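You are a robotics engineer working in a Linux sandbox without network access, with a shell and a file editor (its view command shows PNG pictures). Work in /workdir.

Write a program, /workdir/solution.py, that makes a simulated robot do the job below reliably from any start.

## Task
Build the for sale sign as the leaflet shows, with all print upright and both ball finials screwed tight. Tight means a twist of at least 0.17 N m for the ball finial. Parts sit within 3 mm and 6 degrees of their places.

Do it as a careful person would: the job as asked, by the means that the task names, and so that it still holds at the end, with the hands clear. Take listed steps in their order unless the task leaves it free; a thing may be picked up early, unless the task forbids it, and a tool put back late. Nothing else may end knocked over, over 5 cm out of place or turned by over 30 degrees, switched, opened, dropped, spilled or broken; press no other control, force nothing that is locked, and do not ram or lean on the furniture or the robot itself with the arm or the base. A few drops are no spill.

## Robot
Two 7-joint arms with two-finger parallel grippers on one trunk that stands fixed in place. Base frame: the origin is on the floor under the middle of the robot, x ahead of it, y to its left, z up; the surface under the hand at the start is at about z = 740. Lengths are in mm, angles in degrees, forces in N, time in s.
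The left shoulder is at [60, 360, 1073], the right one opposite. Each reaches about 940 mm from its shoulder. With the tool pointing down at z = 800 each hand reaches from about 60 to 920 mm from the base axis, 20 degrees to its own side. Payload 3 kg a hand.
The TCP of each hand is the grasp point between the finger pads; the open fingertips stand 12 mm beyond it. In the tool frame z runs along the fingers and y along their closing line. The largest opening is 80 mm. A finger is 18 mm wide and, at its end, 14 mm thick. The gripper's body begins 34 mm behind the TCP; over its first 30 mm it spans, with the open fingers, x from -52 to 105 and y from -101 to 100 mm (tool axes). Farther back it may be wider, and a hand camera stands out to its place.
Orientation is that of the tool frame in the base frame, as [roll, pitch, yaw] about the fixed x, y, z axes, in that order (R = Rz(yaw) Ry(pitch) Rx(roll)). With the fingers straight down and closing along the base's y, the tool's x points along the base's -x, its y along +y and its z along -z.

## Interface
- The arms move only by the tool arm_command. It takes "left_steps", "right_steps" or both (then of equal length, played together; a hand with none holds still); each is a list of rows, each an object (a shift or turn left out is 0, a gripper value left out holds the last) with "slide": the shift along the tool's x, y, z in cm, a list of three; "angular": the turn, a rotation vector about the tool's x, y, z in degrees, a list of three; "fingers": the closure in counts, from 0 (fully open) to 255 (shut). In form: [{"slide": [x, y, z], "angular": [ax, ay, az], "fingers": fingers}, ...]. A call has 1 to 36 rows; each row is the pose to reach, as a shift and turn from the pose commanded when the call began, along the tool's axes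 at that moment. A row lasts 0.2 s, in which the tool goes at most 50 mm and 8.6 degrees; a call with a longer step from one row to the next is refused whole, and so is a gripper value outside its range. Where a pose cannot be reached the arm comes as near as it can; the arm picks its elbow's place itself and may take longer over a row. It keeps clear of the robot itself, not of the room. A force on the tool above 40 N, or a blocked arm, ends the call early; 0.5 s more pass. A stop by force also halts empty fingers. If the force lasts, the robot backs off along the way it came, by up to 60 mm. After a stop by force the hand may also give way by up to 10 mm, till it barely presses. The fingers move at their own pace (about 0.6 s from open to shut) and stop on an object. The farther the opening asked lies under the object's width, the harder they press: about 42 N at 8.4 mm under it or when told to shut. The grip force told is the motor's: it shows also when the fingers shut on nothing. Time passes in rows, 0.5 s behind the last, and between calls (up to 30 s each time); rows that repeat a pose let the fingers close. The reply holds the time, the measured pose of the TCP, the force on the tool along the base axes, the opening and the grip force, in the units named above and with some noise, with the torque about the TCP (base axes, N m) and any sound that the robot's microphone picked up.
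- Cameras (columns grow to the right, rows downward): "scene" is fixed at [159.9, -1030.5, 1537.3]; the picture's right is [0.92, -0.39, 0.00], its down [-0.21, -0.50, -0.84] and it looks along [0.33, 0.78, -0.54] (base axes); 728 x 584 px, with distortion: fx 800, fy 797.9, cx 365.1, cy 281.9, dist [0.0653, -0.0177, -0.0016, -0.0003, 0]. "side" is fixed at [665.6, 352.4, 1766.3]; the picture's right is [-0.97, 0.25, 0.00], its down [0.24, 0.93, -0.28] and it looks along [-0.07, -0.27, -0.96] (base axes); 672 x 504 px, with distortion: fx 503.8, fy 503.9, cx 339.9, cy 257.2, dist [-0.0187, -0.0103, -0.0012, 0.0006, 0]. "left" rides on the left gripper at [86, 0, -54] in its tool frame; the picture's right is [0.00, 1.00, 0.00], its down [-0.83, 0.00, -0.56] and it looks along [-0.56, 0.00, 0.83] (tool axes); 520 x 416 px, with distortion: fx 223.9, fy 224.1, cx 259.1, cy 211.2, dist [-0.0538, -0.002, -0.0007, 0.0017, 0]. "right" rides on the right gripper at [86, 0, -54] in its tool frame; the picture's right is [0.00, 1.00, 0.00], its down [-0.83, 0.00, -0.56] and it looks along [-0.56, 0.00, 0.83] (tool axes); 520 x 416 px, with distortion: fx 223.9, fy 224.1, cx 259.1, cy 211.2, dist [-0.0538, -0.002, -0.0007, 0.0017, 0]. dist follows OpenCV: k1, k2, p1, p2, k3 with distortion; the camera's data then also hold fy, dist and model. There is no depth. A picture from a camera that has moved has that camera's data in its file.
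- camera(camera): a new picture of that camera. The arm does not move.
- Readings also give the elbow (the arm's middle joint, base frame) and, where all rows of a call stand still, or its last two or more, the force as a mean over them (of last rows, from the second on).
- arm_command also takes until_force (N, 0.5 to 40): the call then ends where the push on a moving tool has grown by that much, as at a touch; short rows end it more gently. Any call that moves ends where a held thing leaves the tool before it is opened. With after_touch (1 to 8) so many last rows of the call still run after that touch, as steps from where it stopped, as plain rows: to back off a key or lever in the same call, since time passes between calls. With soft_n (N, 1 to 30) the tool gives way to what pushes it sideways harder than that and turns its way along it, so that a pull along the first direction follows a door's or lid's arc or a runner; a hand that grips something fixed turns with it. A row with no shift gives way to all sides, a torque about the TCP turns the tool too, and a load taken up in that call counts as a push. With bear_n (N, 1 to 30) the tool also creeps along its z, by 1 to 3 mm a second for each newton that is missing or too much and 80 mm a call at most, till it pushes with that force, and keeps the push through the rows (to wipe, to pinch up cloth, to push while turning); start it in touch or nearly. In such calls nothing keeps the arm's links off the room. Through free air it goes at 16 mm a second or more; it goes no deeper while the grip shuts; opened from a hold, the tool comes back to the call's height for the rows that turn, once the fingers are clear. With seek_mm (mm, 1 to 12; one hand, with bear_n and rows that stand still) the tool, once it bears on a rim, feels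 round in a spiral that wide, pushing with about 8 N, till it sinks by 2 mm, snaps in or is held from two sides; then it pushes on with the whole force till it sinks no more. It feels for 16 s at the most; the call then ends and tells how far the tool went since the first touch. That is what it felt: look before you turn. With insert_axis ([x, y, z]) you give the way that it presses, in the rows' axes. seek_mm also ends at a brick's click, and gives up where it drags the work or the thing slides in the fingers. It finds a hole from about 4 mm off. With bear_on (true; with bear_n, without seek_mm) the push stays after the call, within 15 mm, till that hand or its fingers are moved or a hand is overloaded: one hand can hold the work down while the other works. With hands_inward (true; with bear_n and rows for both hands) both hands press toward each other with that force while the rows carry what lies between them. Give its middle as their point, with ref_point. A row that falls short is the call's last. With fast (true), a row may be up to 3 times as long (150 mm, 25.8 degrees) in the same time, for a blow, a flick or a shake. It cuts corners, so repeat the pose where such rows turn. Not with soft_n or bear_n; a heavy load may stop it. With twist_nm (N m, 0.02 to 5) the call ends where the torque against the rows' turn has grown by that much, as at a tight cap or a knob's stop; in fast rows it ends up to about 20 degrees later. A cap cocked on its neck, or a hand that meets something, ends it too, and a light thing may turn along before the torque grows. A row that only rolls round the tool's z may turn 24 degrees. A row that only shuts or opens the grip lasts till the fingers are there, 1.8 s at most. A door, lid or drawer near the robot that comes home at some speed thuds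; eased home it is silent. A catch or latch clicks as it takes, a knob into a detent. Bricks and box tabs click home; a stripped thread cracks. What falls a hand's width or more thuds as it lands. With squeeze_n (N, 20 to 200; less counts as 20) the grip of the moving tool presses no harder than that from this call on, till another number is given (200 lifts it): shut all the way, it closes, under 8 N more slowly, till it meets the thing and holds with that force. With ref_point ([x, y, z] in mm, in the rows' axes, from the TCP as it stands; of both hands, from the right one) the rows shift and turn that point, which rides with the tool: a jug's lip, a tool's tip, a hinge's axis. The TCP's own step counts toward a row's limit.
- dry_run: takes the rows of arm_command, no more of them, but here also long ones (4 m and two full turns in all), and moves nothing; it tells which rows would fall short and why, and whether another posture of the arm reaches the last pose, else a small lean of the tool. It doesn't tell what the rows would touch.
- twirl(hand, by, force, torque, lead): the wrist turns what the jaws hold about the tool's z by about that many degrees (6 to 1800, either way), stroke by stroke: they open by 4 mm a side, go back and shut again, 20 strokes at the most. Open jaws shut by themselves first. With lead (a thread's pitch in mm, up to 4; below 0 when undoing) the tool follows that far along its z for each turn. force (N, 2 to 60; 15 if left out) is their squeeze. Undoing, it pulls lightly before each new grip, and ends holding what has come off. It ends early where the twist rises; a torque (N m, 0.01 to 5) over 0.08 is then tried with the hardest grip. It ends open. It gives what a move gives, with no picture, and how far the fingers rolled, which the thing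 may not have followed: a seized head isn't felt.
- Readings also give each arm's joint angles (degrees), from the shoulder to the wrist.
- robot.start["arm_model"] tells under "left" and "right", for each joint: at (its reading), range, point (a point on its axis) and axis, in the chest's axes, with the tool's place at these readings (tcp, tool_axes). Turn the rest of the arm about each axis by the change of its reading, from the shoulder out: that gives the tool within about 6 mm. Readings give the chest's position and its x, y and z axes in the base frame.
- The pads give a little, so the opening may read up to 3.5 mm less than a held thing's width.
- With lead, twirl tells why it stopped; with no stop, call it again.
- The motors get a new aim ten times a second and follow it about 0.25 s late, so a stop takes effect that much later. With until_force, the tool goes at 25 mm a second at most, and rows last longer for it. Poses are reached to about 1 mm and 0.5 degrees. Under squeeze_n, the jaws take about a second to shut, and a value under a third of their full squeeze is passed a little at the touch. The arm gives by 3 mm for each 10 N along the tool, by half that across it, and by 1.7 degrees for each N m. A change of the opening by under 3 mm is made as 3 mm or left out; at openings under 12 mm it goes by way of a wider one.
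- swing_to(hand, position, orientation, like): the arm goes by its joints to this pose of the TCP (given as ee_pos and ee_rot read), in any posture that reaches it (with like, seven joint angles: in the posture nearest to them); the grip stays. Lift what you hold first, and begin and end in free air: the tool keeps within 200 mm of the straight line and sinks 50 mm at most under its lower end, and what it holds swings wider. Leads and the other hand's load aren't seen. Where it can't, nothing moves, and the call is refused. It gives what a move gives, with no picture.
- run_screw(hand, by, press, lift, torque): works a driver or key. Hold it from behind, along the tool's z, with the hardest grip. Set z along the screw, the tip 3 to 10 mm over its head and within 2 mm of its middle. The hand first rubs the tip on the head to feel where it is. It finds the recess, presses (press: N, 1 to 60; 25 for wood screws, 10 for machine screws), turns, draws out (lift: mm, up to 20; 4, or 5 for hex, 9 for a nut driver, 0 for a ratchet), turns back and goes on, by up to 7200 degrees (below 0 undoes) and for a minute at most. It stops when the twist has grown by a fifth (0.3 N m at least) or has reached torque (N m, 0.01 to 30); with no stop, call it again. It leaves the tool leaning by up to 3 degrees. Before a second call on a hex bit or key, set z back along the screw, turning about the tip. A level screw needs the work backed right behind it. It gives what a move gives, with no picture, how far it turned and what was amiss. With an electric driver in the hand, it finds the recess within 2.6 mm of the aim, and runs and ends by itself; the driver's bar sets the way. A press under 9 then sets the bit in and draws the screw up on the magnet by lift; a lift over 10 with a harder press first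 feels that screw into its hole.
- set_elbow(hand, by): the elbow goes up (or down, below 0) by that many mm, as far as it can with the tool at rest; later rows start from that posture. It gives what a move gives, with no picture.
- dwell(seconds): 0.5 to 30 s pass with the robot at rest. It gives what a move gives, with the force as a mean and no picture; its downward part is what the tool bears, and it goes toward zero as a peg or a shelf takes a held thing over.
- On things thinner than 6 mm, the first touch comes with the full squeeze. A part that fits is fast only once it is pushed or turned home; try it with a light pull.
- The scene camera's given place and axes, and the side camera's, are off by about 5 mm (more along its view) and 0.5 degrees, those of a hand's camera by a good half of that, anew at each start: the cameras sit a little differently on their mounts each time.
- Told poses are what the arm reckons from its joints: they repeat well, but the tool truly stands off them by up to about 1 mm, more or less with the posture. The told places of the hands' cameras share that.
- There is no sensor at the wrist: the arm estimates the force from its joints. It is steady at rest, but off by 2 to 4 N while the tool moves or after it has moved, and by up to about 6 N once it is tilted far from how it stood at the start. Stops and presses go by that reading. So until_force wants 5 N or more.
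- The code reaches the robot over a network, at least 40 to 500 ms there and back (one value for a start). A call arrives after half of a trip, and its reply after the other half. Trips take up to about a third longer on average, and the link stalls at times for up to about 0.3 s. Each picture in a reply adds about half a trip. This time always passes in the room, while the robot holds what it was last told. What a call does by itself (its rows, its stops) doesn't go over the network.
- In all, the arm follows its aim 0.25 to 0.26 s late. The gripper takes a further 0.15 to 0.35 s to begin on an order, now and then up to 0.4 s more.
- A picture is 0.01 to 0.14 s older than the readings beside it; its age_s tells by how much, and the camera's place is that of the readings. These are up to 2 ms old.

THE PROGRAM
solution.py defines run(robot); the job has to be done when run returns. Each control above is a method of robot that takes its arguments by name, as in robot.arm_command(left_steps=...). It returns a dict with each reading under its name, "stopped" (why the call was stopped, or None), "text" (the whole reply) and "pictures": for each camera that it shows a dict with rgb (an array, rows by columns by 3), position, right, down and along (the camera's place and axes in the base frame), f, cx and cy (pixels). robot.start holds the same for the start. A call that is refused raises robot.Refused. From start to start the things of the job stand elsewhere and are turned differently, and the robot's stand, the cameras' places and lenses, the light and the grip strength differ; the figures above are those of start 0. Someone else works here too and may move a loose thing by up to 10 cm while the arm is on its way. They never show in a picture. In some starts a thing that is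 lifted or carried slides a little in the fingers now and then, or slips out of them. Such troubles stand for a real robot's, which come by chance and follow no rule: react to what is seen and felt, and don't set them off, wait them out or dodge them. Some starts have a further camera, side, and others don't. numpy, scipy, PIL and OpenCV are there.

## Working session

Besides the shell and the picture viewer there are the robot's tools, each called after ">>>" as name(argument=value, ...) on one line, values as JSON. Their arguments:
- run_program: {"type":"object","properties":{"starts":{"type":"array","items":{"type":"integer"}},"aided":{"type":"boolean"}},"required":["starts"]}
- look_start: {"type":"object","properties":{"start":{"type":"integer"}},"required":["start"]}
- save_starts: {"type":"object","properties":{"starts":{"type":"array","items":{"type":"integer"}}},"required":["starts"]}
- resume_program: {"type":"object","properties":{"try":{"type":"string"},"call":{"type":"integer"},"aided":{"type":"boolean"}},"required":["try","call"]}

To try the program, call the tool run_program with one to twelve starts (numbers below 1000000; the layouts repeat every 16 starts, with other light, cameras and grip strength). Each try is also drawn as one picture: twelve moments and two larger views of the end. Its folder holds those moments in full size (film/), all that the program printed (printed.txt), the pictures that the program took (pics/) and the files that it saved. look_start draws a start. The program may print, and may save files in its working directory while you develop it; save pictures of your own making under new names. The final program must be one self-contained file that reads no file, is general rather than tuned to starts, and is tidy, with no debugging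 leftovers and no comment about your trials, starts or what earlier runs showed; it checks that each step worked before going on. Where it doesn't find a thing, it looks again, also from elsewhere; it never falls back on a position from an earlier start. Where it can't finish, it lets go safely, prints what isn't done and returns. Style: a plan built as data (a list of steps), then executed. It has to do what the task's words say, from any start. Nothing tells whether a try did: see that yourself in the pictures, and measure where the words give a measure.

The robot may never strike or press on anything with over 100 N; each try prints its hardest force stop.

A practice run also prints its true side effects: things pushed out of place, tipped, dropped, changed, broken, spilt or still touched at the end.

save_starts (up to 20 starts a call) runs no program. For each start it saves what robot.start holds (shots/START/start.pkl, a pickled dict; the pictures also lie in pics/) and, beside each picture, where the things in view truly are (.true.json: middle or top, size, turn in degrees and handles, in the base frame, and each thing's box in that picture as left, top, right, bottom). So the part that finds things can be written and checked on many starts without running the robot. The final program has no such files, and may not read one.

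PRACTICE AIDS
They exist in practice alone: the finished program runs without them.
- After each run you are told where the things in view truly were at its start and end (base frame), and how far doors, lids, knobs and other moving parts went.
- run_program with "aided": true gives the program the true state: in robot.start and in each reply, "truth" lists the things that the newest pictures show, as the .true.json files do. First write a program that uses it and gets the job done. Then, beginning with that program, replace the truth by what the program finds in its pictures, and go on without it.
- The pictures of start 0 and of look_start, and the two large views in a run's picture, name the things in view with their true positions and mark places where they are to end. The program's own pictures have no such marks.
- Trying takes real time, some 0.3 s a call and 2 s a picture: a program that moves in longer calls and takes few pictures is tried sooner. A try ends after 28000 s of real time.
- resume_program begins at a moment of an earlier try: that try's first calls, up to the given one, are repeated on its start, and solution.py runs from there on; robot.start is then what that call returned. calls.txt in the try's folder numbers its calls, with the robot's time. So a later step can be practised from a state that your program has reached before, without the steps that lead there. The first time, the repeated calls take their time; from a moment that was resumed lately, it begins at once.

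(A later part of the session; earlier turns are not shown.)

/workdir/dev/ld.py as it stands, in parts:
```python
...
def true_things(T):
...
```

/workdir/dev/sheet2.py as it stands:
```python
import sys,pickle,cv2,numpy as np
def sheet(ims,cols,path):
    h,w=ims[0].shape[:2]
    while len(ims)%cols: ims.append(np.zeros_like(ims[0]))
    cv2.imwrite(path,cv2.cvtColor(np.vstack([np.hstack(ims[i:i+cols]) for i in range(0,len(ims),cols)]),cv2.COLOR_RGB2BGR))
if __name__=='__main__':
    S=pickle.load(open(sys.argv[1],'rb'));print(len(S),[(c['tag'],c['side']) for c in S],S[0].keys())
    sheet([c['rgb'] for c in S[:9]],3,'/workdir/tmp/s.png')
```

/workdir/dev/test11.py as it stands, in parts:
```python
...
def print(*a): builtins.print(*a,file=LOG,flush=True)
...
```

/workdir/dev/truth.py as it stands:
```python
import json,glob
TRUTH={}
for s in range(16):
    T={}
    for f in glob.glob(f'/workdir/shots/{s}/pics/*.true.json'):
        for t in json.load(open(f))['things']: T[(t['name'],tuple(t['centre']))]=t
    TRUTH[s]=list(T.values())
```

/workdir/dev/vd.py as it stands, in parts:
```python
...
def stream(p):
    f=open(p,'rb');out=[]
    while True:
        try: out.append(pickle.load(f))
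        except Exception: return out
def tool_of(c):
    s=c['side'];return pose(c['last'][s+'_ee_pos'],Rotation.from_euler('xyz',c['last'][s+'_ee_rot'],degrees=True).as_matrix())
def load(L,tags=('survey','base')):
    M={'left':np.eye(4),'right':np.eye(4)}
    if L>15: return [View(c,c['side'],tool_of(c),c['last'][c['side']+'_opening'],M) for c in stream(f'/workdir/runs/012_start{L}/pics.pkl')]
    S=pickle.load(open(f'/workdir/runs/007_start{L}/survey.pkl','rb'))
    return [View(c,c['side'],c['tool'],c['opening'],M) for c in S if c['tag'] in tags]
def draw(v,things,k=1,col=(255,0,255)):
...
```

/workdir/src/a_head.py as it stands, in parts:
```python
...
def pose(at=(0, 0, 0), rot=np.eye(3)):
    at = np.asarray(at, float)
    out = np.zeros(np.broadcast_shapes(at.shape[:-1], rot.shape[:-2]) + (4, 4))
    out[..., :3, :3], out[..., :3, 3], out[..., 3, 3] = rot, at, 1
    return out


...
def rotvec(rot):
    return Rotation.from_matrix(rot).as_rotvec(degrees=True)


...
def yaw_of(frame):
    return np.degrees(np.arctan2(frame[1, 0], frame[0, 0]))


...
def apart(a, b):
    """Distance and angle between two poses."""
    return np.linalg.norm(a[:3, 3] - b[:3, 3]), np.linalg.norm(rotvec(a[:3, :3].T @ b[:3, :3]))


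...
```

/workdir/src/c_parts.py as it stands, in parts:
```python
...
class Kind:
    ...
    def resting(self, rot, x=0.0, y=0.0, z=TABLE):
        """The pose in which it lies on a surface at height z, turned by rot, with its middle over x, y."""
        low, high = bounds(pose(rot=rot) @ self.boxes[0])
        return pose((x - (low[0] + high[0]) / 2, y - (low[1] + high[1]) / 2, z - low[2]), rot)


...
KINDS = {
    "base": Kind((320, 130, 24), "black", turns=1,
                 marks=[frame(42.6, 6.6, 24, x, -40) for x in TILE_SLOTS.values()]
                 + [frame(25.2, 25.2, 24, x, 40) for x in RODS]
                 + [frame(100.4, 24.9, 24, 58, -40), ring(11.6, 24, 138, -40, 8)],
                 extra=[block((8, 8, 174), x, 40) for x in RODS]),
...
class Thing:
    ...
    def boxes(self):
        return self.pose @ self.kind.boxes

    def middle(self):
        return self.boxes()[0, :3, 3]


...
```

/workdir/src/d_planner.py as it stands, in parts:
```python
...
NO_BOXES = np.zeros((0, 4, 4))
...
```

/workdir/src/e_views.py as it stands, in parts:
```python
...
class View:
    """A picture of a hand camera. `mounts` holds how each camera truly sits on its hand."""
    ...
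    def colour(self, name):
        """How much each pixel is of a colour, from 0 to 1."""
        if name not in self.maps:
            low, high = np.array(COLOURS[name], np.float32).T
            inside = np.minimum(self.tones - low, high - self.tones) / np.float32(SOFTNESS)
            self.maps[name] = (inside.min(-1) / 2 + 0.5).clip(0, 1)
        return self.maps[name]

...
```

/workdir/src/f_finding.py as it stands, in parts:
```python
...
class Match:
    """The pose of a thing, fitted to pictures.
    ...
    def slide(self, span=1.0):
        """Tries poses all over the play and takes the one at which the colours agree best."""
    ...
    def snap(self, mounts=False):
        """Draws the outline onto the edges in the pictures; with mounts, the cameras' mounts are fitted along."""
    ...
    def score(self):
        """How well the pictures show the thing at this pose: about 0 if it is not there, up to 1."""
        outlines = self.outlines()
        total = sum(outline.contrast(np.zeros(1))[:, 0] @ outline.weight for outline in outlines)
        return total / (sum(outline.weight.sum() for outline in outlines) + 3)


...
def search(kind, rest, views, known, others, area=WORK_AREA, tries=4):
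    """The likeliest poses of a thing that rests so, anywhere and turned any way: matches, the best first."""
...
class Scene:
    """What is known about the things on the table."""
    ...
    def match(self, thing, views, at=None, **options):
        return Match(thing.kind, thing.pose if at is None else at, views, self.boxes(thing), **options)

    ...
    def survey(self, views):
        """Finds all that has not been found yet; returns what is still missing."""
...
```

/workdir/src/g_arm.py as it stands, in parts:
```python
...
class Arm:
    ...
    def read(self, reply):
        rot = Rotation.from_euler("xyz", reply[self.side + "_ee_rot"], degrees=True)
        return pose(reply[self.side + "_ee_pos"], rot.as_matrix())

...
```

View /workdir/runs/013_start35/film.png

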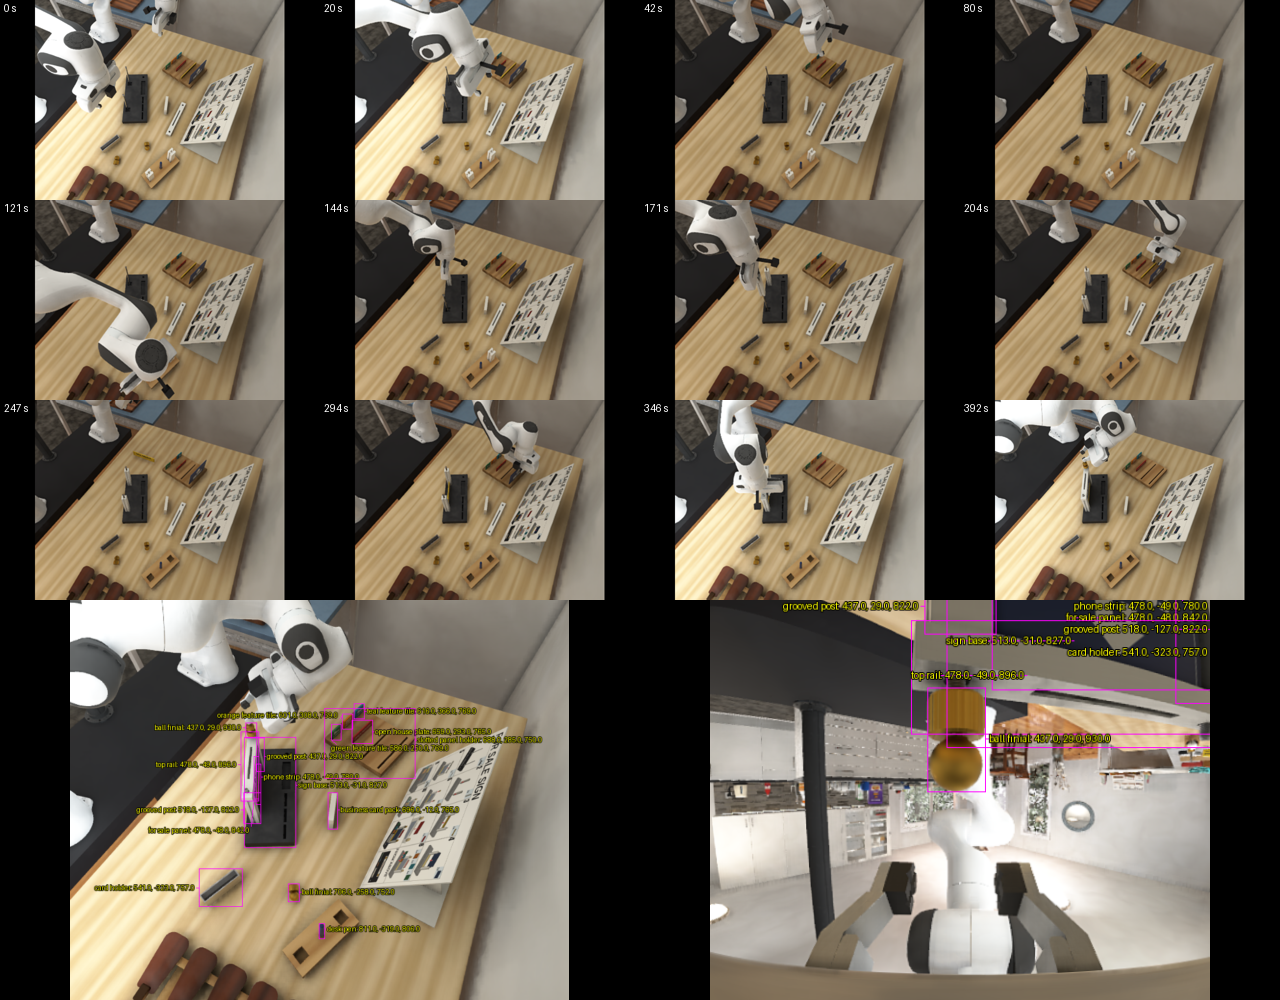

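```bash
cd /workdir && tail -n +43 runs/013_start41/log.txt | cut -c1-260 | grep -v "camera [lr]" | head -120
```

```text
  #43 86s swing l n0 [540.5, 19.7, 1080.2] F [0.3, -0.4, -1.2] o 80.0  
  #45 91s swing l n0 [619.4, 60.3, 1079.8] F [-1.2, -0.6, -0.1] o 80.0  
  #47 93s swing l n0 [830.3, 239.6, 1089.9] F [-0.4, -0.6, -0.2] o 80.0  
  #49 94s swing l n0 [620.0, 440.7, 1079.6] F [0.6, -1.2, 1.1] o 80.0  
  #51 108s swing l n0 [662.2, -15.3, 1047.8] F [0.4, -1.1, 0.8] o 80.0  
  #53 111s swing l n0 [535.7, -49.2, 1047.8] F [-0.4, -1.9, -0.1] o 80.0  
  #55 116s swing l n0 [598.5, -85.7, 1021.6] F [-0.7, -1.2, 0.0] o 80.0  
  #57 118s arm_c l n3 [599.4, -85.7, 1100.6] F [-0.7, -0.5, 0.0] o 80.0  
  #58 122s swing l n0 [379.7, 520.0, 1099.5] F [-0.6, -1.9, 0.1] o 80.0  
  #59 124s swing r n0 [661.8, -174.6, 1048.0] F [0.8, -1.5, 0.0] o 80.0  
  #61 127s swing r n0 [633.0, -85.9, 1021.7] F [-1.1, 0.6, -0.6] o 80.0  
  #63 130s swing r n0 [570.1, -15.6, 1048.3] F [-0.9, 0.5, -0.5] o 80.0  
SITE [0. 0.] 0.0 []
LEG post right 1 w 24.0 final True [  0.   0. 132.] tilt [0, 0]
  #65 148s arm_c r n3 [569.9, -15.4, 1100.0] F [-0.3, 1.1, 2.2] o 80.0  
  #66 151s swing r n0 [786.4, -494.5, 1107.9] F [0.7, 0.8, 1.7] o 80.0  
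  #68 153s arm_c r n5 [787.2, -494.1, 951.7] F [0.2, -1.2, -0.1] o 80.0 {'f': 80} 
   strays ['finial', 'holder']
  #70 154s arm_c r n5 [787.1, -494.0, 1099.3] F [0.3, 0.3, 0.2] o 80.0  
  #71 156s swing r n0 [673.9, -304.9, 1087.5] F [-2.4, 0.9, 0.6] o 80.0  
  #73 160s swing r n0 [786.8, -418.2, 1088.2] F [-1.0, 1.0, -0.4] o 80.0  
  #75 162s swing r n0 [771.9, -305.3, 1062.0] F [0.8, 1.5, 1.1] o 80.0  
   relocated finial [ 786.7 -304.9  752. ] [ 787.5 -297.5  752. ]
  #77 164s arm_c r n3 [771.8, -305.2, 1111.6] F [1.1, 1.5, 0.1] o 80.0  
  #78 166s swing r n0 [728.7, -547.4, 1092.8] F [-1.9, 0.4, 0.9] o 80.0  
  #80 169s swing r n0 [574.3, -506.0, 1093.2] F [-1.1, 1.0, 1.6] o 80.0  
  #82 174s swing r n0 [672.2, -337.9, 1093.0] F [-0.6, 1.2, 1.6] o 80.0  
   relocated holder [ 672.  -450.4  757. ] [ 671.8 -444.3  757. ]
TROUBLE something has been moved
LEG post right 1 w 24.0 final True [  0.   0. 132.] tilt [0, 0]
  #84 178s swing r n0 [786.1, -494.6, 1108.4] F [-2.6, 1.3, 0.2] o 80.0  
  #86 180s arm_c r n5 [787.2, -494.3, 952.3] F [0.3, 1.2, 1.5] o 80.0 {'f': 80} 
   refine post [1.7 7.3 0. ] 0.4 s 0.7 1.0
TROUBLE the post lies otherwise than it seemed
LEG post right 1 w 24.0 final True [  0.   0. 132.] tilt [0, 0]
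  #88 182s arm_c r n5 [787.2, -494.3, 1100.0] F [0.5, 1.7, 0.3] o 80.0  
  #89 187s swing r n0 [798.3, -375.0, 1108.2] F [0.0, 0.1, 1.1] o 80.0  
  #91 189s arm_c r n5 [801.4, -375.3, 952.1] F [1.1, -1.4, 1.3] o 80.0 {'f': 80} 
   refine post [0.9 6.7 0. ] 0.1 s 0.63 1.0
TROUBLE the post lies otherwise than it seemed
LEG post right 1 w 24.0 final True [  0.   0. 132.] tilt [0, 0]
  #93 191s arm_c r n5 [800.8, -375.3, 1100.5] F [-0.3, 0.8, 0.6] o 80.0  
  #94 192s swing r n0 [799.3, -368.6, 1108.1] F [0.0, 0.4, 1.2] o 80.0  
  #96 194s arm_c r n5 [802.6, -368.3, 952.5] F [0.2, -0.5, -0.8] o 80.0 {'f': 80} 
   refine post [-0.4 -0.2  0. ] 0.6 s 0.56 0.95
  #98 196s arm_c r n1 [802.7, -368.1, 952.2] F [-0.5, -0.7, 0.8] o 48.0 {'f': 48} 
  #99 196s arm_c r n2 [802.7, -368.3, 907.0] F [0.4, 0.5, 1.9] o 48.0  
  #100 198s arm_c r n6 [802.7, -368.8, 881.8] F [0.9, -0.8, 0.8] o 48.0 {'until_force': 8} 
  #101 200s arm_c r n1 [802.7, -368.8, 881.8] F [0.9, -0.9, 0.7] o 23.9 {'f': 0} 
   held (array([-3.9,  0. ,  1.6]), array([-0. ,  1.5, -0. ]), np.float64(0.48), np.float64(0.81))
  #103 202s arm_c r n5 [802.3, -369.0, 906.4] F [-1.5, -0.8, -1.5] o 23.9  
  #104 203s arm_c r n6 [798.7, -368.8, 1107.3] F [-0.2, 0.2, -0.4] o 23.9  
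  #105 209s swing r n0 [653.8, -176.4, 1108.1] F [0.0, 1.1, -0.4] o 23.9  
   base [-0.1 -0.2] 0.02 s 0.84 0.98 inhand (array([1.7, 0. , 2.1]), array([0. , 2.7, 0. ]), np.float64(0.35), np.float64(0.79))
  #107 210s arm_c r n1 [653.9, -176.7, 1071.2] F [-1.3, -0.1, -0.9] o 23.9  
   base [0.  0.1] 0.05 s 0.84 0.93 inhand (array([ 1.2, -0. ,  3.7]), array([ 0. , -0.9,  0. ]), np.float64(0.54), np.float64(0.34))
  #109 211s arm_c r n3 [654.1, -176.9, 1050.0] F [-0.1, 0.0, -0.4] o 23.9  
  #110 212s arm_c r n34 [654.7, -177.0, 1045.4] F [-1.6, -0.6, 1.4] o 23.9 {'until_force': 6} stopped in row 3 (right hand): TOUCH
   left 157.6 of 158 slide 0.0 [ 0.7 -0.6]
  #111 223s arm_c r n2 [654.0, -174.9, 965.3] F [2.1, -0.9, 0.7] o 23.9 {'bear_n': 8, 'seek_mm': 3} the right tool went since the first touch: [0.0, 1.7, -80.2]
  #112 227s arm_c r n17 [654.7, -175.6, 887.2] F [2.9, -0.6, 1.0] o 23.9 {'until_force': 6} stopped in row 17 (right hand): TOUCH
   left -0.6 of 158 slide 0.0 [0.7 0.8]
  #113 228s arm_c r n1 [653.3, -174.6, 887.6] F [0.1, -0.1, -0.1] o 37.8 {'f': 38} 
  #114 230s arm_c r n4 [653.5, -175.2, 917.7] F [1.0, 0.2, -0.5] o 37.8  
  #115 231s arm_c r n2 [652.9, -175.2, 957.1] F [-2.0, 1.1, -0.4] o 37.8  
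   confirm post 0.2 s 0.77 0.99
LEG post right 1 w 24.0 final True [  0.  -0. 132.] tilt [0, 0]
  #117 232s arm_c r n5 [652.6, -174.6, 1100.5] F [0.1, 1.3, -0.6] o 37.8  
  #118 238s swing r n0 [788.0, -486.7, 1108.1] F [1.6, 1.0, 0.8] o 37.8  
  #120 240s arm_c r n5 [788.5, -487.1, 953.3] F [0.5, 0.8, 0.9] o 79.4 {'f': 80} 
   refine post [-0.8 -0.5  0. ] 0.3 s 0.61 1.0
  #122 241s arm_c r n1 [789.0, -487.0, 952.0] F [0.2, 1.3, 0.5] o 47.4 {'f': 48} 
  #123 242s arm_c r n2 [787.5, -487.5, 906.7] F [-1.2, 1.6, 1.5] o 47.4  
  #124 244s arm_c r n6 [787.6, -487.4, 882.1] F [-0.9, 0.5, -0.1] o 47.4 {'until_force': 8} 
  #125 246s arm_c r n1 [787.7, -487.4, 882.2] F [0.1, 2.1, 0.5] o 23.9 {'f': 0} 
   held (array([-3.7,  0. ,  1.2]), array([-0. ,  1.3,  0. ]), np.float64(0.48), np.float64(0.84))
  #127 247s arm_c r n5 [788.5, -487.6, 906.2] F [1.5, 0.6, -0.3] o 23.9  
  #128 249s arm_c r n6 [787.6, -487.6, 1107.9] F [-0.4, 2.0, -0.1] o 23.9  
  #129 252s swing r n0 [658.0, -1.3, 1107.9] F [1.3, -1.1, 0.4] o 23.9  
   base [-0.2 -1. ] -0.05 s 0.53 0.97 inhand (array([-8. ,  0. ,  3.1]), array([ 0. ,  2.9, -0. ]), np.float64(0.81), np.float64(0.88))
  #131 254s arm_c r n1 [657.3, -1.5, 1071.0] F [-0.9, 1.6, 0.5] o 23.9  
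   base [-0.2  0. ] -0.08 s 0.56 0.98 inhand (array([-5.4,  0. ,  2.2]), array([-0. ,  1.9, -0. ]), np.float64(0.84), np.float64(0.91))
  #133 255s arm_c r n3 [657.4, -1.4, 1050.6] F [-0.9, -0.4, -1.2] o 23.9  
  #134 262s arm_c r n34 [658.0, -0.9, 921.6] F [1.8, 0.8, 0.8] o 23.9 {'until_force': 6} stopped in row 29 (right hand): TOUCH
   left 33.4 of 158 slide 0.0 [0.7 0.6]
  #135 265s arm_c r n14 [658.1, -1.0, 1056.1] F [-2.1, 1.2, 1.5] o 23.9  
TROUBLE the post sticks 33 mm above its seat
  #136 266s arm_c r n3 [657.9, -0.5, 1107.5] F [-1.4, 0.2, -1.2] o 23.9  
  #137 271s swing r n0 [658.1, -1.5, 1108.5] F [-0.6, 0.8, 0.7] o 23.9  
   base [0.5 0.4] 0.08 s 0.79 0.95 inhand (array([5.6, 0. , 0.8]), array([ 0., -3.,  0.]), np.float64(0.39), np.float64(0.48))
  #139 272s arm_c r n1 [658.5, -1.3, 1070.9] F [-0.1, 1.1, -0.6] o 23.9  
   base [-0.1  0.2] 0.01 s 0.77 0.93 inhand (array([1.7, 0. , 2.5]), array([-0. , -1.6, -0. ]), np.float64(0.46), np.float64(0.62))
  #141 274s arm_c r n3 [658.2, -1.1, 1050.2] F [-1.7, -0.1, 1.2] o 23.9  
  #142 275s arm_c r n34 [658.6, -1.2, 1046.1] F [-1.1, 0.2, 0.0] o 23.9 {'until_force': 6} stopped in row 3 (right hand): TOUCH
   left 157.9 of 158 slide 0.0 [ 0.1 -0.3]
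  #143 285s arm_c r n2 [658.0, 0.2, 966.0] F [1.1, -0.3, -1.7] o 23.9 {'bear_n': 8, 'seek_mm': 3} the right tool went since the first touch: [-0.8, 1.3, -80.4]
  #144 288s arm_c r n17 [658.1, 0.2, 920.5] F [-0.6, 1.2, 0.8] o 23.9 {'until_force': 6} stopped in row 12 (right hand): TOUCH
   left 32.3 of 158 slide 0.0 [-0.4  1.1]
  #145 292s arm_c r n14 [656.9, 0.5, 1056.3] F [0.0, 1.2, -0.4] o 23.9  
TROUBLE the post sticks 32 mm above its seat
  #146 293s arm_c r n3 [656.8, 0.6, 1109.0] F [-1.7, 0.4, -0.9] o 23.9  
  #147 294s swing r n0 [658.5, -0.7, 1108.5] F [1.6, -0.7, 0.8] o 23.9  
   base [-0.3 -0.2] -0.07 s 0.78 0.98 inhand (array([ 6.1, -0. ,  0.7]), array([-0. , -3.5, -0. ]), np.float64(0.44), np.float64(0.62))
  #149 295s arm_c r n1 [658.2, -0.9, 1071.6] F [0.6, -0.1, 0.4] o 23.9  
   base [0.1 0.1] 0.06 s 0.76 0.96 inhand (array([2.3, 0. , 2.4]), array([-0. , -2.2, -0. ]), np.float64(0.47), np.float64(0.66))
  #151 296s arm_c r n3 [658.3, -0.6, 1049.8] F [0.4, 0.1, 0.5] o 23.9  
  #152 304s arm_c r n34 [658.2, -0.5, 887.8] F [0.2, 1.8, 3.4] o 23.9 {'until_force': 6} stopped in row 34 (right hand): TOUCH
   left -0.4 of 158 slide 0.0 [-0.1  0.4]
  #153 305s arm_c r n1 [658.2, -0.5, 887.7] F [0.0, 1.6, 3.0] o 37.8 {'f': 38} 
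  #154 306s arm_c r n4 [658.4, -0.6, 918.2] F [-1.0, 0.5, 2.0] o 37.8  
  #155 307s arm_c r n2 [657.9, -1.0, 957.4] F [0.4, 1.4, 1.4] o 37.8  
   confirm post 0.8 s 0.9 1.0
LEG strip right 15 w 4.0 final True [40.  0. 34.] tilt [-8, -8]
  #157 311s arm_c r n5 [659.0, -1.8, 1100.0] F [-1.1, 1.9, 1.4] o 37.8  
  #158 314s swing r n0 [608.7, 105.1, 1100.3] F [-0.2, 0.1, 2.5] o 37.8  
  #160 316s arm_c r n7 [608.2, 104.9, 850.6] F [-0.4, 0.1, 2.3] o 79.7 {'f': 80} 
   refine strip [-0.2 -0.   0. ] 0.1 s 0.72 1.0
  #162 317s arm_c r n1 [608.4, 104.8, 849.8] F [0.6, 1.6, 0.5] o 27.9 {'f': 28} 
  #163 318s arm_c r n2 [607.8, 105.6, 805.7] F [0.3, -0.3, 2.0] o 27.9  
  #164 319s arm_c r n6 [609.3, 105.7, 803.2] F [0.1, 1.5, 2.9] o 27.9 {'until_force': 8} stopped in row 4 (right hand): TOUCH
```

```bash
cd /workdir && tail -n +43 runs/013_start34/log.txt | cut -c1-260 | grep -v "camera [lr]" | tail -50; echo; tail -12 runs/013_start32/log.txt
```

```text
  #112 225s swing l n0 [718.2, 287.8, 1099.9] F [1.4, -1.2, -0.7] o 28.6  
  #114 228s arm_c l n7 [718.9, 287.6, 850.7] F [0.3, -0.2, 0.5] o 80.1 {'f': 80} 
   refine strip [-1.4  0.7  0. ] 0.1 s 0.96 0.99
  #116 229s arm_c l n1 [718.8, 287.7, 850.0] F [0.8, -0.2, 0.3] o 28.3 {'f': 28} 
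  #117 230s arm_c l n2 [717.3, 288.9, 805.3] F [1.5, -0.2, 1.3] o 28.3  
  #118 232s arm_c l n6 [717.3, 288.4, 780.3] F [1.0, -0.5, 1.0] o 28.3 {'until_force': 8} 
  #119 233s arm_c l n1 [717.3, 288.5, 780.1] F [0.8, -0.4, 0.8] o 3.1 {'f': 0} 
   held (array([-4.8,  0. ,  4.9]), array([ 0. ,  1.1, -0. ]), np.float64(0.73), np.float64(0.59))
  #121 234s arm_c l n4 [716.6, 288.0, 799.8] F [1.0, -0.4, -1.1] o 3.1  
  #122 237s arm_c l n9 [716.6, 288.5, 1099.9] F [1.1, -0.8, -0.7] o 3.1  
  #123 239s swing l n0 [479.4, 329.5, 1100.7] F [-0.6, 0.5, -0.9] o 3.1  
  #125 242s arm_c l n9 [479.7, 329.7, 789.6] F [0.2, -1.5, 1.5] o 3.1  
  #126 244s arm_c l n7 [479.4, 330.1, 773.9] F [0.2, -1.5, 0.3] o 3.1 {'until_force': 5} stopped in row 7 (left hand): TOUCH
  #127 245s arm_c l n1 [479.4, 330.0, 773.9] F [0.1, -1.4, 0.5] o 17.9 {'f': 18} 
  #128 246s arm_c l n4 [479.3, 329.9, 803.7] F [-2.1, -0.3, -0.3] o 17.9  
LEG strip right 8 w 4.0 final True [-60.   0.  27.] tilt [22, 23]
  #129 250s arm_c l n8 [479.0, 329.8, 1100.4] F [-0.5, -0.9, -0.8] o 17.9  
  #130 252s swing l n0 [380.1, 520.0, 1100.0] F [0.7, -0.1, 1.8] o 17.9  
  REFUSED swing_to it found no way there; nothing moved
TROUBLE the right arm cannot swing to its place
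LEG strip right 8 w 4.0 final True [-60.   0.  27.] tilt [22, 23]
  REFUSED swing_to it found no way there; nothing moved
TROUBLE the right arm cannot swing to its place
LEG strip right 8 w 4.0 final True [-60.   0.  27.] tilt [22, 23]
  REFUSED swing_to it found no way there; nothing moved
TROUBLE the right arm cannot swing to its place
LEG strip right 8 w 4.0 final True [-60.   0.  27.] tilt [22, 23]
  REFUSED swing_to it found no way there; nothing moved
TROUBLE the right arm cannot swing to its place
LEG strip right 8 w 4.0 final True [-60.   0.  27.] tilt [22, 23]
  REFUSED swing_to it found no way there; nothing moved
TROUBLE the right arm cannot swing to its place
LEG strip right 8 w 4.0 final True [-60.   0.  27.] tilt [22, 23]
  REFUSED swing_to it found no way there; nothing moved
TROUBLE the right arm cannot swing to its place
LEG strip right 8 w 4.0 final True [-60.   0.  27.] tilt [22, 23]
  REFUSED swing_to it found no way there; nothing moved
TROUBLE the right arm cannot swing to its place
LEG strip right 8 w 4.0 final True [-60.   0.  27.] tilt [22, 23]
  REFUSED swing_to it found no way there; nothing moved
TROUBLE the right arm cannot swing to its place
LEG strip right 8 w 4.0 final True [-60.   0.  27.] tilt [22, 23]
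  REFUSED swing_to it found no way there; nothing moved
TROUBLE the right arm cannot swing to its place
LEG strip right 8 w 4.0 final True [-60.   0.  27.] tilt [22, 23]
  REFUSED swing_to it found no way there; nothing moved
TROUBLE the right arm cannot swing to its place
LEG strip right 8 w 4.0 final True [-60.   0.  27.] tilt [22, 23]
  REFUSED swing_to it found no way there; nothing moved
TROUBLE the right arm cannot swing to its place

CLEAR holder right 33
  #43 100s arm_c r n3 [646.8, -18.9, 1100.1] F [1.7, -1.6, -2.3] o 80.0  
  #44 107s swing r n0 [722.8, -96.8, 1099.9] F [-1.5, 1.5, -2.2] o 80.0  
  #45 camera right
  #46 109s arm_c r n7 [756.0, -83.0, 839.4] F [-1.2, 0.3, 0.4] o 80.0 {'f': 80} 
  #47 camera right
   refine holder [ 1.2 -0.7  0. ] 0.1 s 0.71 0.52
  #48 111s arm_c r n1 [756.0, -83.1, 839.5] F [-1.2, 0.3, 0.7] o 48.1 {'f': 48} 
  #49 112s arm_c r n2 [757.1, -83.5, 794.4] F [0.2, 1.0, 0.5] o 48.1  
  #50 113s arm_c r n6 [757.3, -83.3, 769.5] F [-0.6, 3.0, -0.5] o 48.1 {'until_force': 8} 
  #51 115s arm_c r n1 [757.2, -83.3, 769.2] F [-0.8, 2.9, -0.4] o 24.1 {'f': 0} 
  #52 camera right
```

```bash
cd /workdir && tail -n 42 runs/013_start41/log.txt | cut -c1-260 | grep -v "camera [lr]"; cat dev/vd.py; cat dev/ld.py; cat dev/f3.py; ls runs/013_start41 runs/013_start41/film
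```

```text
   refine strip [0.5 3.7 0. ] 0.0 s 0.72 0.98
  #189 354s arm_c r n1 [607.1, 100.4, 852.9] F [1.0, 0.6, 0.8] o 28.2 {'f': 28} 
  #190 355s arm_c r n2 [607.2, 104.7, 808.8] F [0.5, 0.3, 2.5] o 28.2  
  #191 356s arm_c r n6 [607.9, 105.0, 803.0] F [-0.3, 0.4, 2.4] o 28.2 {'until_force': 8} stopped in row 3 (right hand): the force on the tool passed its limit at 40 N (the readings are from after the stop); the commanded pose is now the measured one
  #192 358s arm_c r n5 [607.6, 104.8, 843.4] F [0.3, 1.5, 0.5] o 28.2  
TROUBLE the fingers met something beside the strip
LEG strip right 15 w 4.0 final True [40. -0. 34.] tilt [-8, -8]
  #193 362s arm_c r n8 [607.5, 104.6, 1099.8] F [-0.6, 0.7, 1.6] o 28.2  
  #194 363s swing r n0 [607.8, 104.8, 1100.6] F [-0.9, 2.2, 1.1] o 28.2  
  #196 365s arm_c r n7 [607.8, 105.3, 850.6] F [1.0, -0.6, 0.6] o 79.7 {'f': 80} 
   refine strip [-0.2 -4.   0. ] 0.0 s 0.69 0.95
TROUBLE the strip lies otherwise than it seemed
LEG strip right 13 w 4.0 final True [40.  0. 37.] tilt [-8, -8]
  #198 369s arm_c r n8 [607.7, 104.7, 1099.6] F [1.6, 0.0, 0.7] o 79.7  
  #199 370s swing r n0 [607.3, 100.4, 1099.8] F [0.6, -0.4, 2.1] o 79.7  
  #201 372s arm_c r n7 [606.9, 100.9, 852.7] F [0.3, 1.2, 0.7] o 79.7 {'f': 80} 
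   refine strip [-0.2  0.1  0. ] 0.1 s 0.68 1.0
  #203 374s arm_c r n1 [607.2, 100.7, 853.0] F [1.6, 0.5, 2.0] o 27.6 {'f': 28} 
  #204 375s arm_c r n2 [607.2, 101.3, 808.7] F [1.2, -0.4, 1.1] o 27.6  
  #205 376s arm_c r n6 [608.8, 101.1, 801.6] F [-0.4, -1.0, 0.3] o 27.6 {'until_force': 8} stopped in row 5 (right hand): TOUCH
  #206 378s arm_c r n5 [607.2, 100.8, 841.7] F [2.1, 1.3, 0.8] o 27.6  
TROUBLE the fingers met something beside the strip
LEG strip right 13 w 4.0 final True [40.  0. 37.] tilt [-8, -8]
  #207 382s arm_c r n8 [609.7, 101.0, 1100.0] F [1.0, 0.0, -1.2] o 27.6  
  #208 383s swing r n0 [607.5, 100.9, 1099.6] F [0.1, -0.6, 1.0] o 27.6  
  #210 385s arm_c r n7 [607.5, 100.7, 853.7] F [-0.7, 0.2, 1.9] o 79.7 {'f': 80} 
   refine strip [-0.1 -3.   0. ] 0.0 s 0.66 0.98
  #212 386s arm_c r n1 [607.4, 100.3, 853.2] F [-0.5, 0.6, 0.9] o 28.2 {'f': 28} 
  #213 387s arm_c r n2 [607.4, 97.8, 808.7] F [0.3, 3.0, 2.9] o 28.2  
  #214 389s arm_c r n6 [607.1, 97.6, 783.5] F [0.8, 0.6, 0.1] o 28.2 {'until_force': 8} 
  #215 390s arm_c r n1 [607.1, 97.6, 783.5] F [0.8, 0.6, 0.0] o 0.0 {'f': 0} 
   held (array([ 0.1, -0. , -0.1]), array([ 0.,  0., -0.]), np.float64(0.0), np.float64(0.09))
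  #217 392s arm_c r n4 [607.5, 97.6, 802.9] F [1.9, 2.8, 0.0] o 0.0  
  #218 394s arm_c r n9 [607.1, 97.0, 1099.5] F [0.2, 0.8, 1.0] o 0.0  
  #219 397s swing r n0 [379.6, -520.2, 1100.4] F [1.4, 1.2, 0.8] o 0.0  
exec(open('/workdir/dev/ld.py').read())
from sheet2 import sheet
def stream(p):
    f=open(p,'rb');out=[]
    while True:
        try: out.append(pickle.load(f))
        except Exception: return out
def tool_of(c):
    s=c['side'];return pose(c['last'][s+'_ee_pos'],Rotation.from_euler('xyz',c['last'][s+'_ee_rot'],degrees=True).as_matrix())
def load(L,tags=('survey','base')):
    M={'left':np.eye(4),'right':np.eye(4)}
    if L>15: return [View(c,c['side'],tool_of(c),c['last'][c['side']+'_opening'],M) for c in stream(f'/workdir/runs/012_start{L}/pics.pkl')]
    S=pickle.load(open(f'/workdir/runs/007_start{L}/survey.pkl','rb'))
    return [View(c,c['side'],c['tool'],c['opening'],M) for c in S if c['tag'] in tags]
def draw(v,things,k=1,col=(255,0,255)):
    im=cv2.resize(v.rgb.clip(0,255).astype(np.uint8),None,fx=k,fy=k,interpolation=cv2.INTER_CUBIC)
    for b in things:
        c=carry(b,CORNERS)
        for i in range(8):
            for j in (1,2,4):
                if i&j==0:
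                    p=(v.project(c[i]+np.linspace(0,1,9)[:,None]*(c[i|j]-c[i]))+.5)*k-.5
                    if abs(p).max()<1500*k: cv2.polylines(im,[(p*16).astype(np.int32)],False,col,1,cv2.LINE_AA,4)
    return im
ALL=(16,17,19,22,24,25,27,28,31,2,4,5,7,8,10,13,14)
import sys,pickle,glob,time;sys.path.insert(0,'/workdir/dev')
for f in sorted(glob.glob('/workdir/src/*.py')): exec(compile(open(f).read(),f,'exec'))
from truth import TRUTH
np.set_printoptions(suppress=True,precision=1,linewidth=200)
NAMES={'sign base':'base','phone strip':'strip','for sale panel':'panel','open house plate':'plate','green feature tile':'green tile','teal feature tile':'teal tile','orange feature tile':'orange tile','grooved post':'post','top rail':'rail','card holder':'holder','business card pack':'pack','desk pen':'pen','ball finial':'finial'}
def true_things(T):
    out=[]
    for t in T:
        if t['name'] not in NAMES: continue
        n=NAMES[t['name']];k=KINDS[n];x,y,z=t['centre']
        if n=='finial' and t['tilt']>45: th=Thing(n,k.resting(turn('z',t['yaw'])@turn('y',90),x,y))
        else:
            foot=TABLE if n in('base','rail','holder','pack') and t['foot_top_z'][0]<742 else t['foot_top_z'][0]
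            th=Thing(n,flat(x,y,foot,t['yaw']),{'post':18,'pen':22}.get(n,14 if foot==746 else 0))
        out.append(th)
    g=lambda n:[t for t in out if t.name==n]
    if g('strip') and g('panel'):
        a,b=g('strip')[0].pose[:3,3],g('panel')[0].pose[:3,3];out.append(Thing('rack',flat(*(a-(b-a)/2)[:2],TABLE,yaw_of(g('strip')[0].pose))))
    if g('pen') and g('post'): out.append(Thing('stand',flat(*g('pen')[0].pose[:2,3],TABLE,yaw_of(g('post')[0].pose))))
    return out
def chains_of(L):
    st=pickle.load(open(f'/workdir/shots/{L}/start.pkl','rb'));return {s:Chain(st,s) for s in('left','right')}
exec(open('/workdir/dev/vd.py').read())
ims=[]
for L in map(int,sys.argv[1:]):
    t0=time.time();V=load(L,('survey',));T=true_things(TRUTH[L%16]);S=Scene();S.mounts=V[0].mounts;miss=S.survey(V);out=[]
    for th in S.things:
        if th.pose is None: out.append(th.name+' NONE');continue
        sc=S.match(th,V).score()
        if th.name=='leaflet': out.append(f'leaf {th.pose[:2,3]} {yaw_of(th.pose):.0f} s{sc*100:.0f}');continue
        t=min((t for t in T if t.name==th.name),key=lambda t:np.linalg.norm(t.middle()-th.middle()));d=np.linalg.norm(th.middle()-t.middle())
        a=min(apart(th.pose@k,t.pose)[1] for k in t.kind.turns)
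        out+=[f'{th.name[:4]} {sc*100:.0f} BAD {d:.0f} {a:.0f}'] if d>(3 if L>15 else 6) or a>8 or sc<.2 else []
    print(L,'|'.join(out),len(S.clutter),[b[:2,3].round().tolist() for b in S.clutter if b[1,3]>-430],round(time.time()-t0),flush=True)
    ims.append(draw(V[2],np.concatenate([S.boxes(),S.clutter])))
sheet(ims[:9],3,f'/workdir/tmp/s{sys.argv[1]}.png')
runs/013_start41:
calls.txt
film
film.png
log.txt
pics
pics.pkl
printed.txt
solution.py

runs/013_start41/film:
00_0s.png
01_19s.png
02_39s.png
03_82s.png
04_116s.png
05_156s.png
06_178s.png
07_211s.png
08_252s.png
09_304s.png
10_356s.png
11_397s.png
```

```bash
cd /workdir && cat dev/sheet2.py; python3 - <<'E'
import pickle
f=open('runs/013_start41/pics.pkl','rb');c=pickle.load(f)
print({k:(v if k not in('rgb','truth','last') else type(v)) for k,v in c.items()})
print(c['truth'][:2])
E
```

```text
import sys,pickle,cv2,numpy as np
def sheet(ims,cols,path):
    h,w=ims[0].shape[:2]
    while len(ims)%cols: ims.append(np.zeros_like(ims[0]))
    cv2.imwrite(path,cv2.cvtColor(np.vstack([np.hstack(ims[i:i+cols]) for i in range(0,len(ims),cols)]),cv2.COLOR_RGB2BGR))
if __name__=='__main__':
    S=pickle.load(open(sys.argv[1],'rb'));print(len(S),[(c['tag'],c['side']) for c in S],S[0].keys())
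    sheet([c['rgb'] for c in S[:9]],3,'/workdir/tmp/s.png')
{'position': array([ 353.7, -420.7, 1163.8]), 'right': array([0.0017, 1.    , 0.0022]), 'down': array([ 0.8275, -0.0027,  0.5615]), 'along': array([ 0.5615,  0.0009, -0.8275]), 'f': 223.9, 'cx': 259.1, 'cy': 211.2, 'fy': 224.1, 'dist': array([-0.0538, -0.002 , -0.0007,  0.0017,  0.    ]), 'model': 'radial', 'age_s': 0.023, 'rgb': <class 'numpy.ndarray'>, 'side': 'right', 'n': 5, 'truth': <class 'list'>, 'last': <class 'dict'>}
[{'name': 'sign base', 'centre': [616.0, -87.0, 827.0], 'size': [320.0, 130.0, 174.0], 'yaw': -91.0, 'tilt': 0, 'foot_top_z': [740.0, 914.0]}, {'name': 'phone strip', 'centre': [613.0, 190.0, 762.0], 'size': [160.0, 4.0, 32.0], 'yaw': -93.0, 'tilt': 0, 'foot_top_z': [746.0, 778.0]}]
```

```bash
cd /workdir && cat > dev/rv.py <<'E'
exec(open('/workdir/dev/vd.py').read())
def pics(run): return stream(f'/workdir/runs/{run}/pics.pkl')
def view_of(c,M,known=NO_BOXES): return View(c,c['side'],tool_of(c),c['last'][c['side']+'_opening'],M,known)
def layout(run): return int(run.split('start')[1])%16
def report(S,V,T):
    out=[]
    for th in S.things:
        if th.pose is None: out.append(th.name+' NONE');continue
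        sc=S.match(th,V).score()
        if th.name=='leaflet': continue
        t=min((t for t in T if t.name==th.name),key=lambda t:np.linalg.norm(t.middle()-th.middle()));d=np.linalg.norm(th.middle()-t.middle())
        a=min(apart(th.pose@k,t.pose)[1] for k in t.kind.turns)
        out+=[f'{th.name[:4]} {sc*100:.0f} BAD {d:.0f} {a:.0f}'] if d>3 or a>8 or sc<.2 else []
    return '|'.join(out)
def mounts(S): return {k:(m[:3,3].round(1),rotvec(m[:3,:3]).round(2).tolist()) for k,m in S.mounts.items()}
E
cat > dev/r1.py <<'E'
exec(open('/workdir/dev/rv.py').read())
for run in sys.argv[1:]:
    S=Scene();P=pics(run);V=[view_of(c,S.mounts) for c in P[:12]];T=true_things(TRUTH[layout(run)])
    miss=S.survey(V);print(run,report(S,V,T),mounts(S))
    sheet([draw(v,np.concatenate([S.boxes(),S.clutter])) for v in V],4,'/workdir/tmp/s.png')
E
OMP_NUM_THREADS=1 python3 dev/r1.py 013_start41
```

```text
013_start41 base 56 BAD 8 0|rack NONE|stan 52 BAD 9 0|post 53 BAD 8 0|post 45 BAD 8 0|strip NONE|panel NONE|rail 64 BAD 8 0|fini 54 BAD 9 0|fini 54 BAD 8 1|plate NONE|orange tile NONE|teal tile NONE|green tile NONE|hold 66 BAD 7 0|pack 54 BAD 8 1|pen 19 BAD 9 0 {'left': (array([-7.9,  5.3, -4.9]), [0.18, 0.28, -0.02]), 'right': (array([-4.1, -0.1,  2.2]), [-0.02, 0.18, 0.11])}
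```

View /workdir/tmp/s.png

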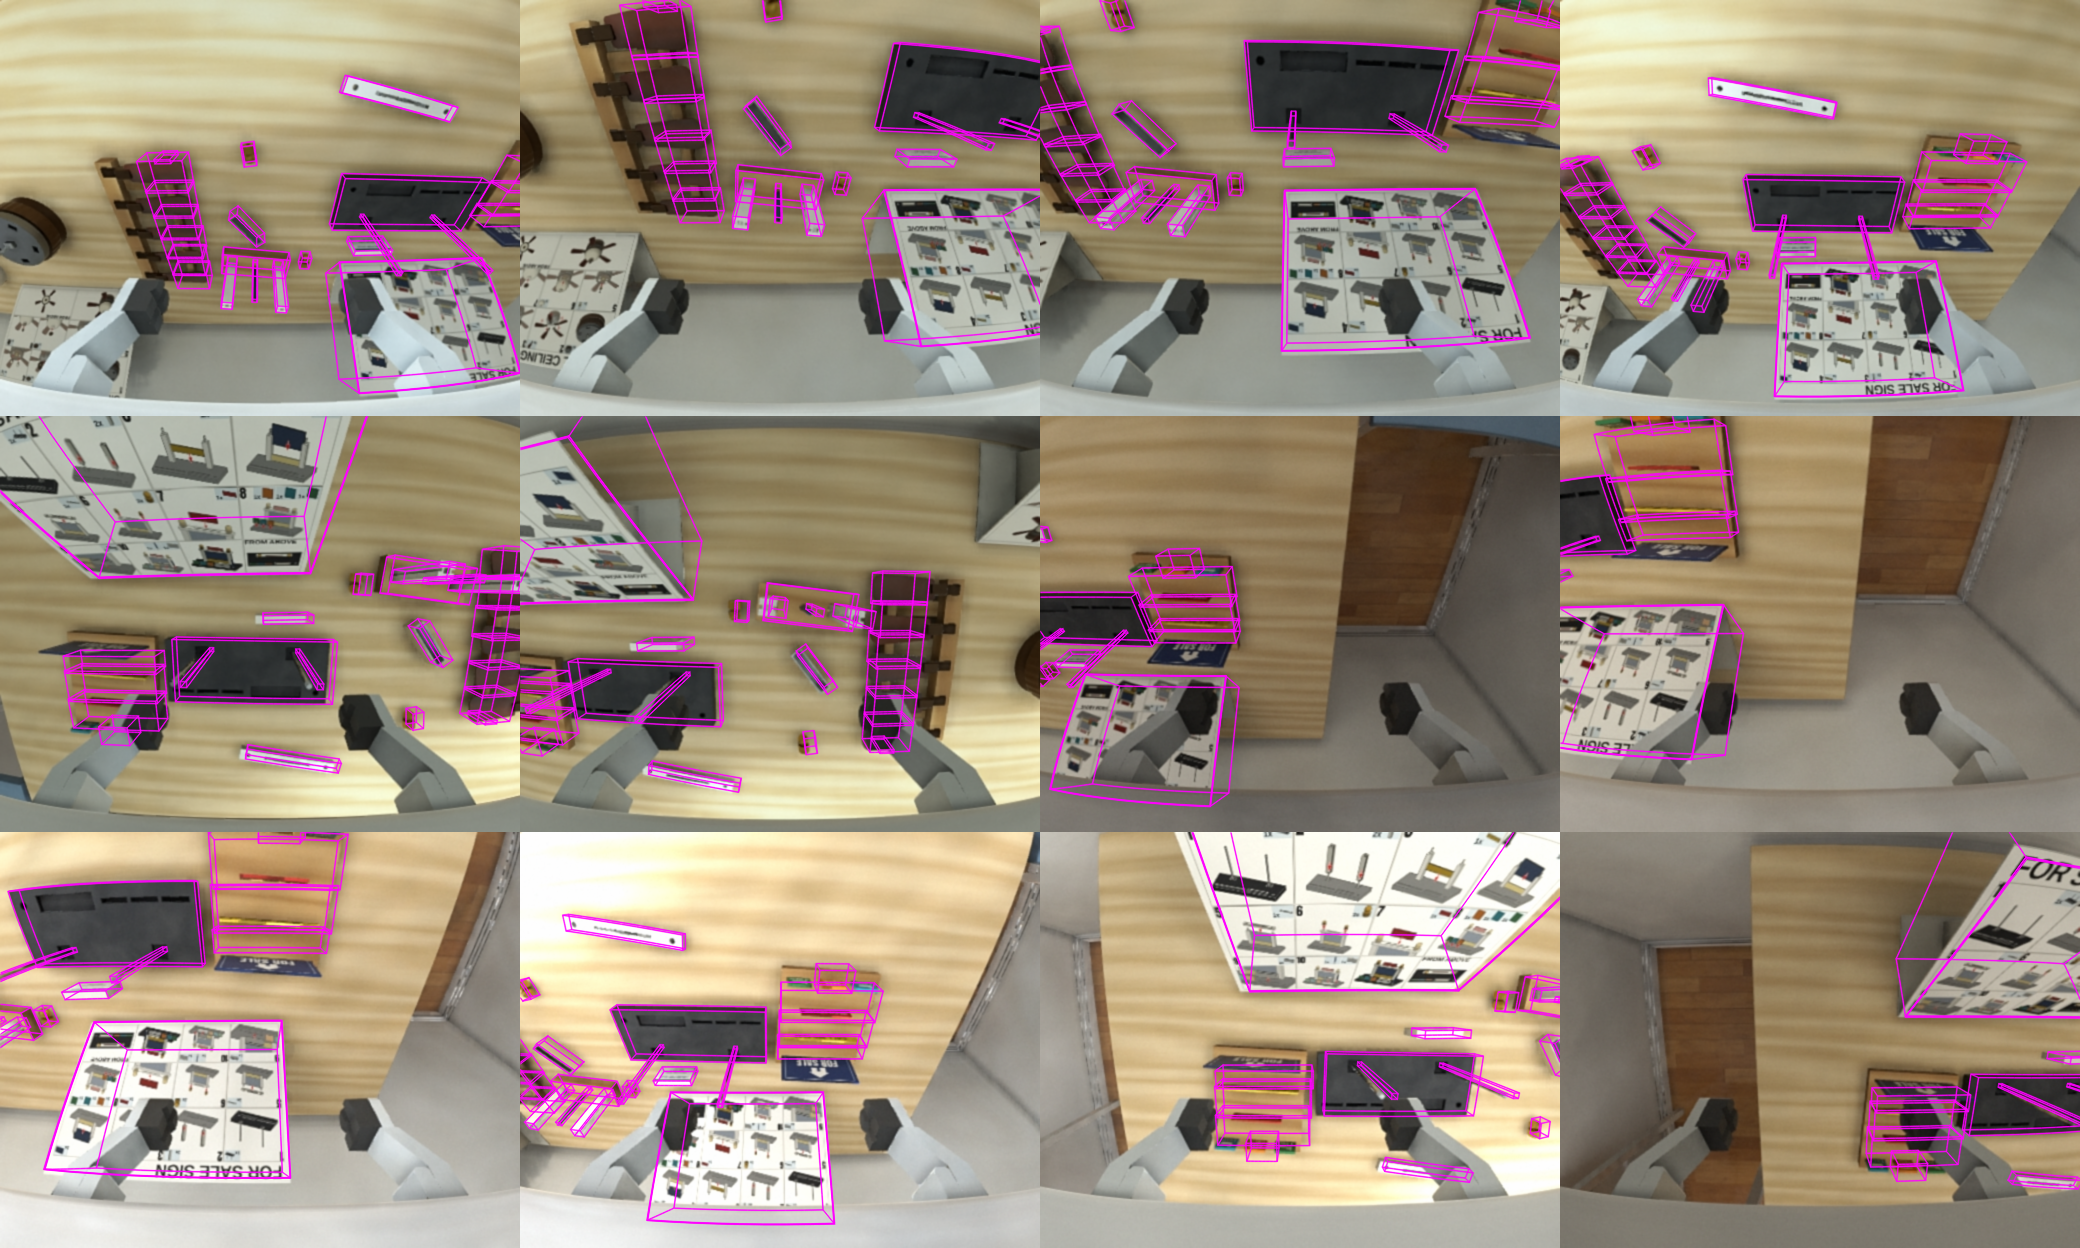

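```bash
cd /workdir && cat > /tmp/a.py <<'E'
exec(open('/workdir/dev/rv.py').read())
run='013_start41'
S=Scene();P=pics(run);V=[view_of(c,S.mounts) for c in P[:12]];T=true_things(TRUTH[layout(run)])
b=[t for t in T if t.name=='base'][0];print(b.pose[:2,3],yaw_of(b.pose))
k=KINDS['base']
for m in search(k,k.resting(np.eye(3)),V,NO_BOXES,NO_BOXES): print(m.pose[:2,3],round(yaw_of(m.pose),1),round(m.score(),2),round(m.agreement,2))
for v in V:
    m=Match(k,b.pose,[v],NO_BOXES,(15,15,0,0,0,4)).slide().slide(.3).snap();print(v.side,(m.pose-b.pose)[:2,3],round(m.score(),2),round(m.agreement,2))
m=Match(k,b.pose,V,NO_BOXES).snap(True).snap(True);print(m.pose[:2,3],m.score(),m.agreement,mounts(S))
sheet([np.dstack([v.colour('black')*255]*3).astype(np.uint8) for v in V],4,'/workdir/tmp/s.png')
E
OMP_NUM_THREADS=1 python3 /tmp/a.py
```

```text
[616. -87.] -91.0
[614.6 -92.5] -91.2 0.49 0.77
[614.7 -92.7] 88.8 0.28 0.72
[616.5  -2.4] -91.2 0.19 0.73
[616.2 -17.4] 88.8 0.18 0.69
[ 612.4 -200.4] 88.7 0.18 0.73
[ 605.  -210.4] -94.2 0.13 0.49
[ 707.8 -176. ] 0.5 0.07 0.5
[ 707.9 -179.3] 179.1 0.07 0.63
right [-0.9 -4.8] 0.56 0.99
right [-1.3 -4.8] 0.7 0.97
right [-1.3 -5.6] 0.89 0.94
right [-1.1 -5.9] 0.63 1.0
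right [-0.3  3.5] 0.69 0.99
right [-5.4  6.2] 0.62 0.72
left [-4.9  2.4] 0.51 1.0
left [ -3.8 -17.5] 0.52 0.9
left [-1.6  2.3] 0.58 0.89
left [-4.2  0. ] 0.49 0.9
left [5.3 5.9] 0.42 0.76
left [6.5 9.3] 0.5 0.91
[615.9 -87.8] 0.6463695896288058 0.9741840643252934 {'left': (array([-0.3,  5.4, -5.5]), [0.18, 0.33, -0.05]), 'right': (array([ 3.3, -0. ,  2. ]), [-0.03, 0.16, 0.11])}
```

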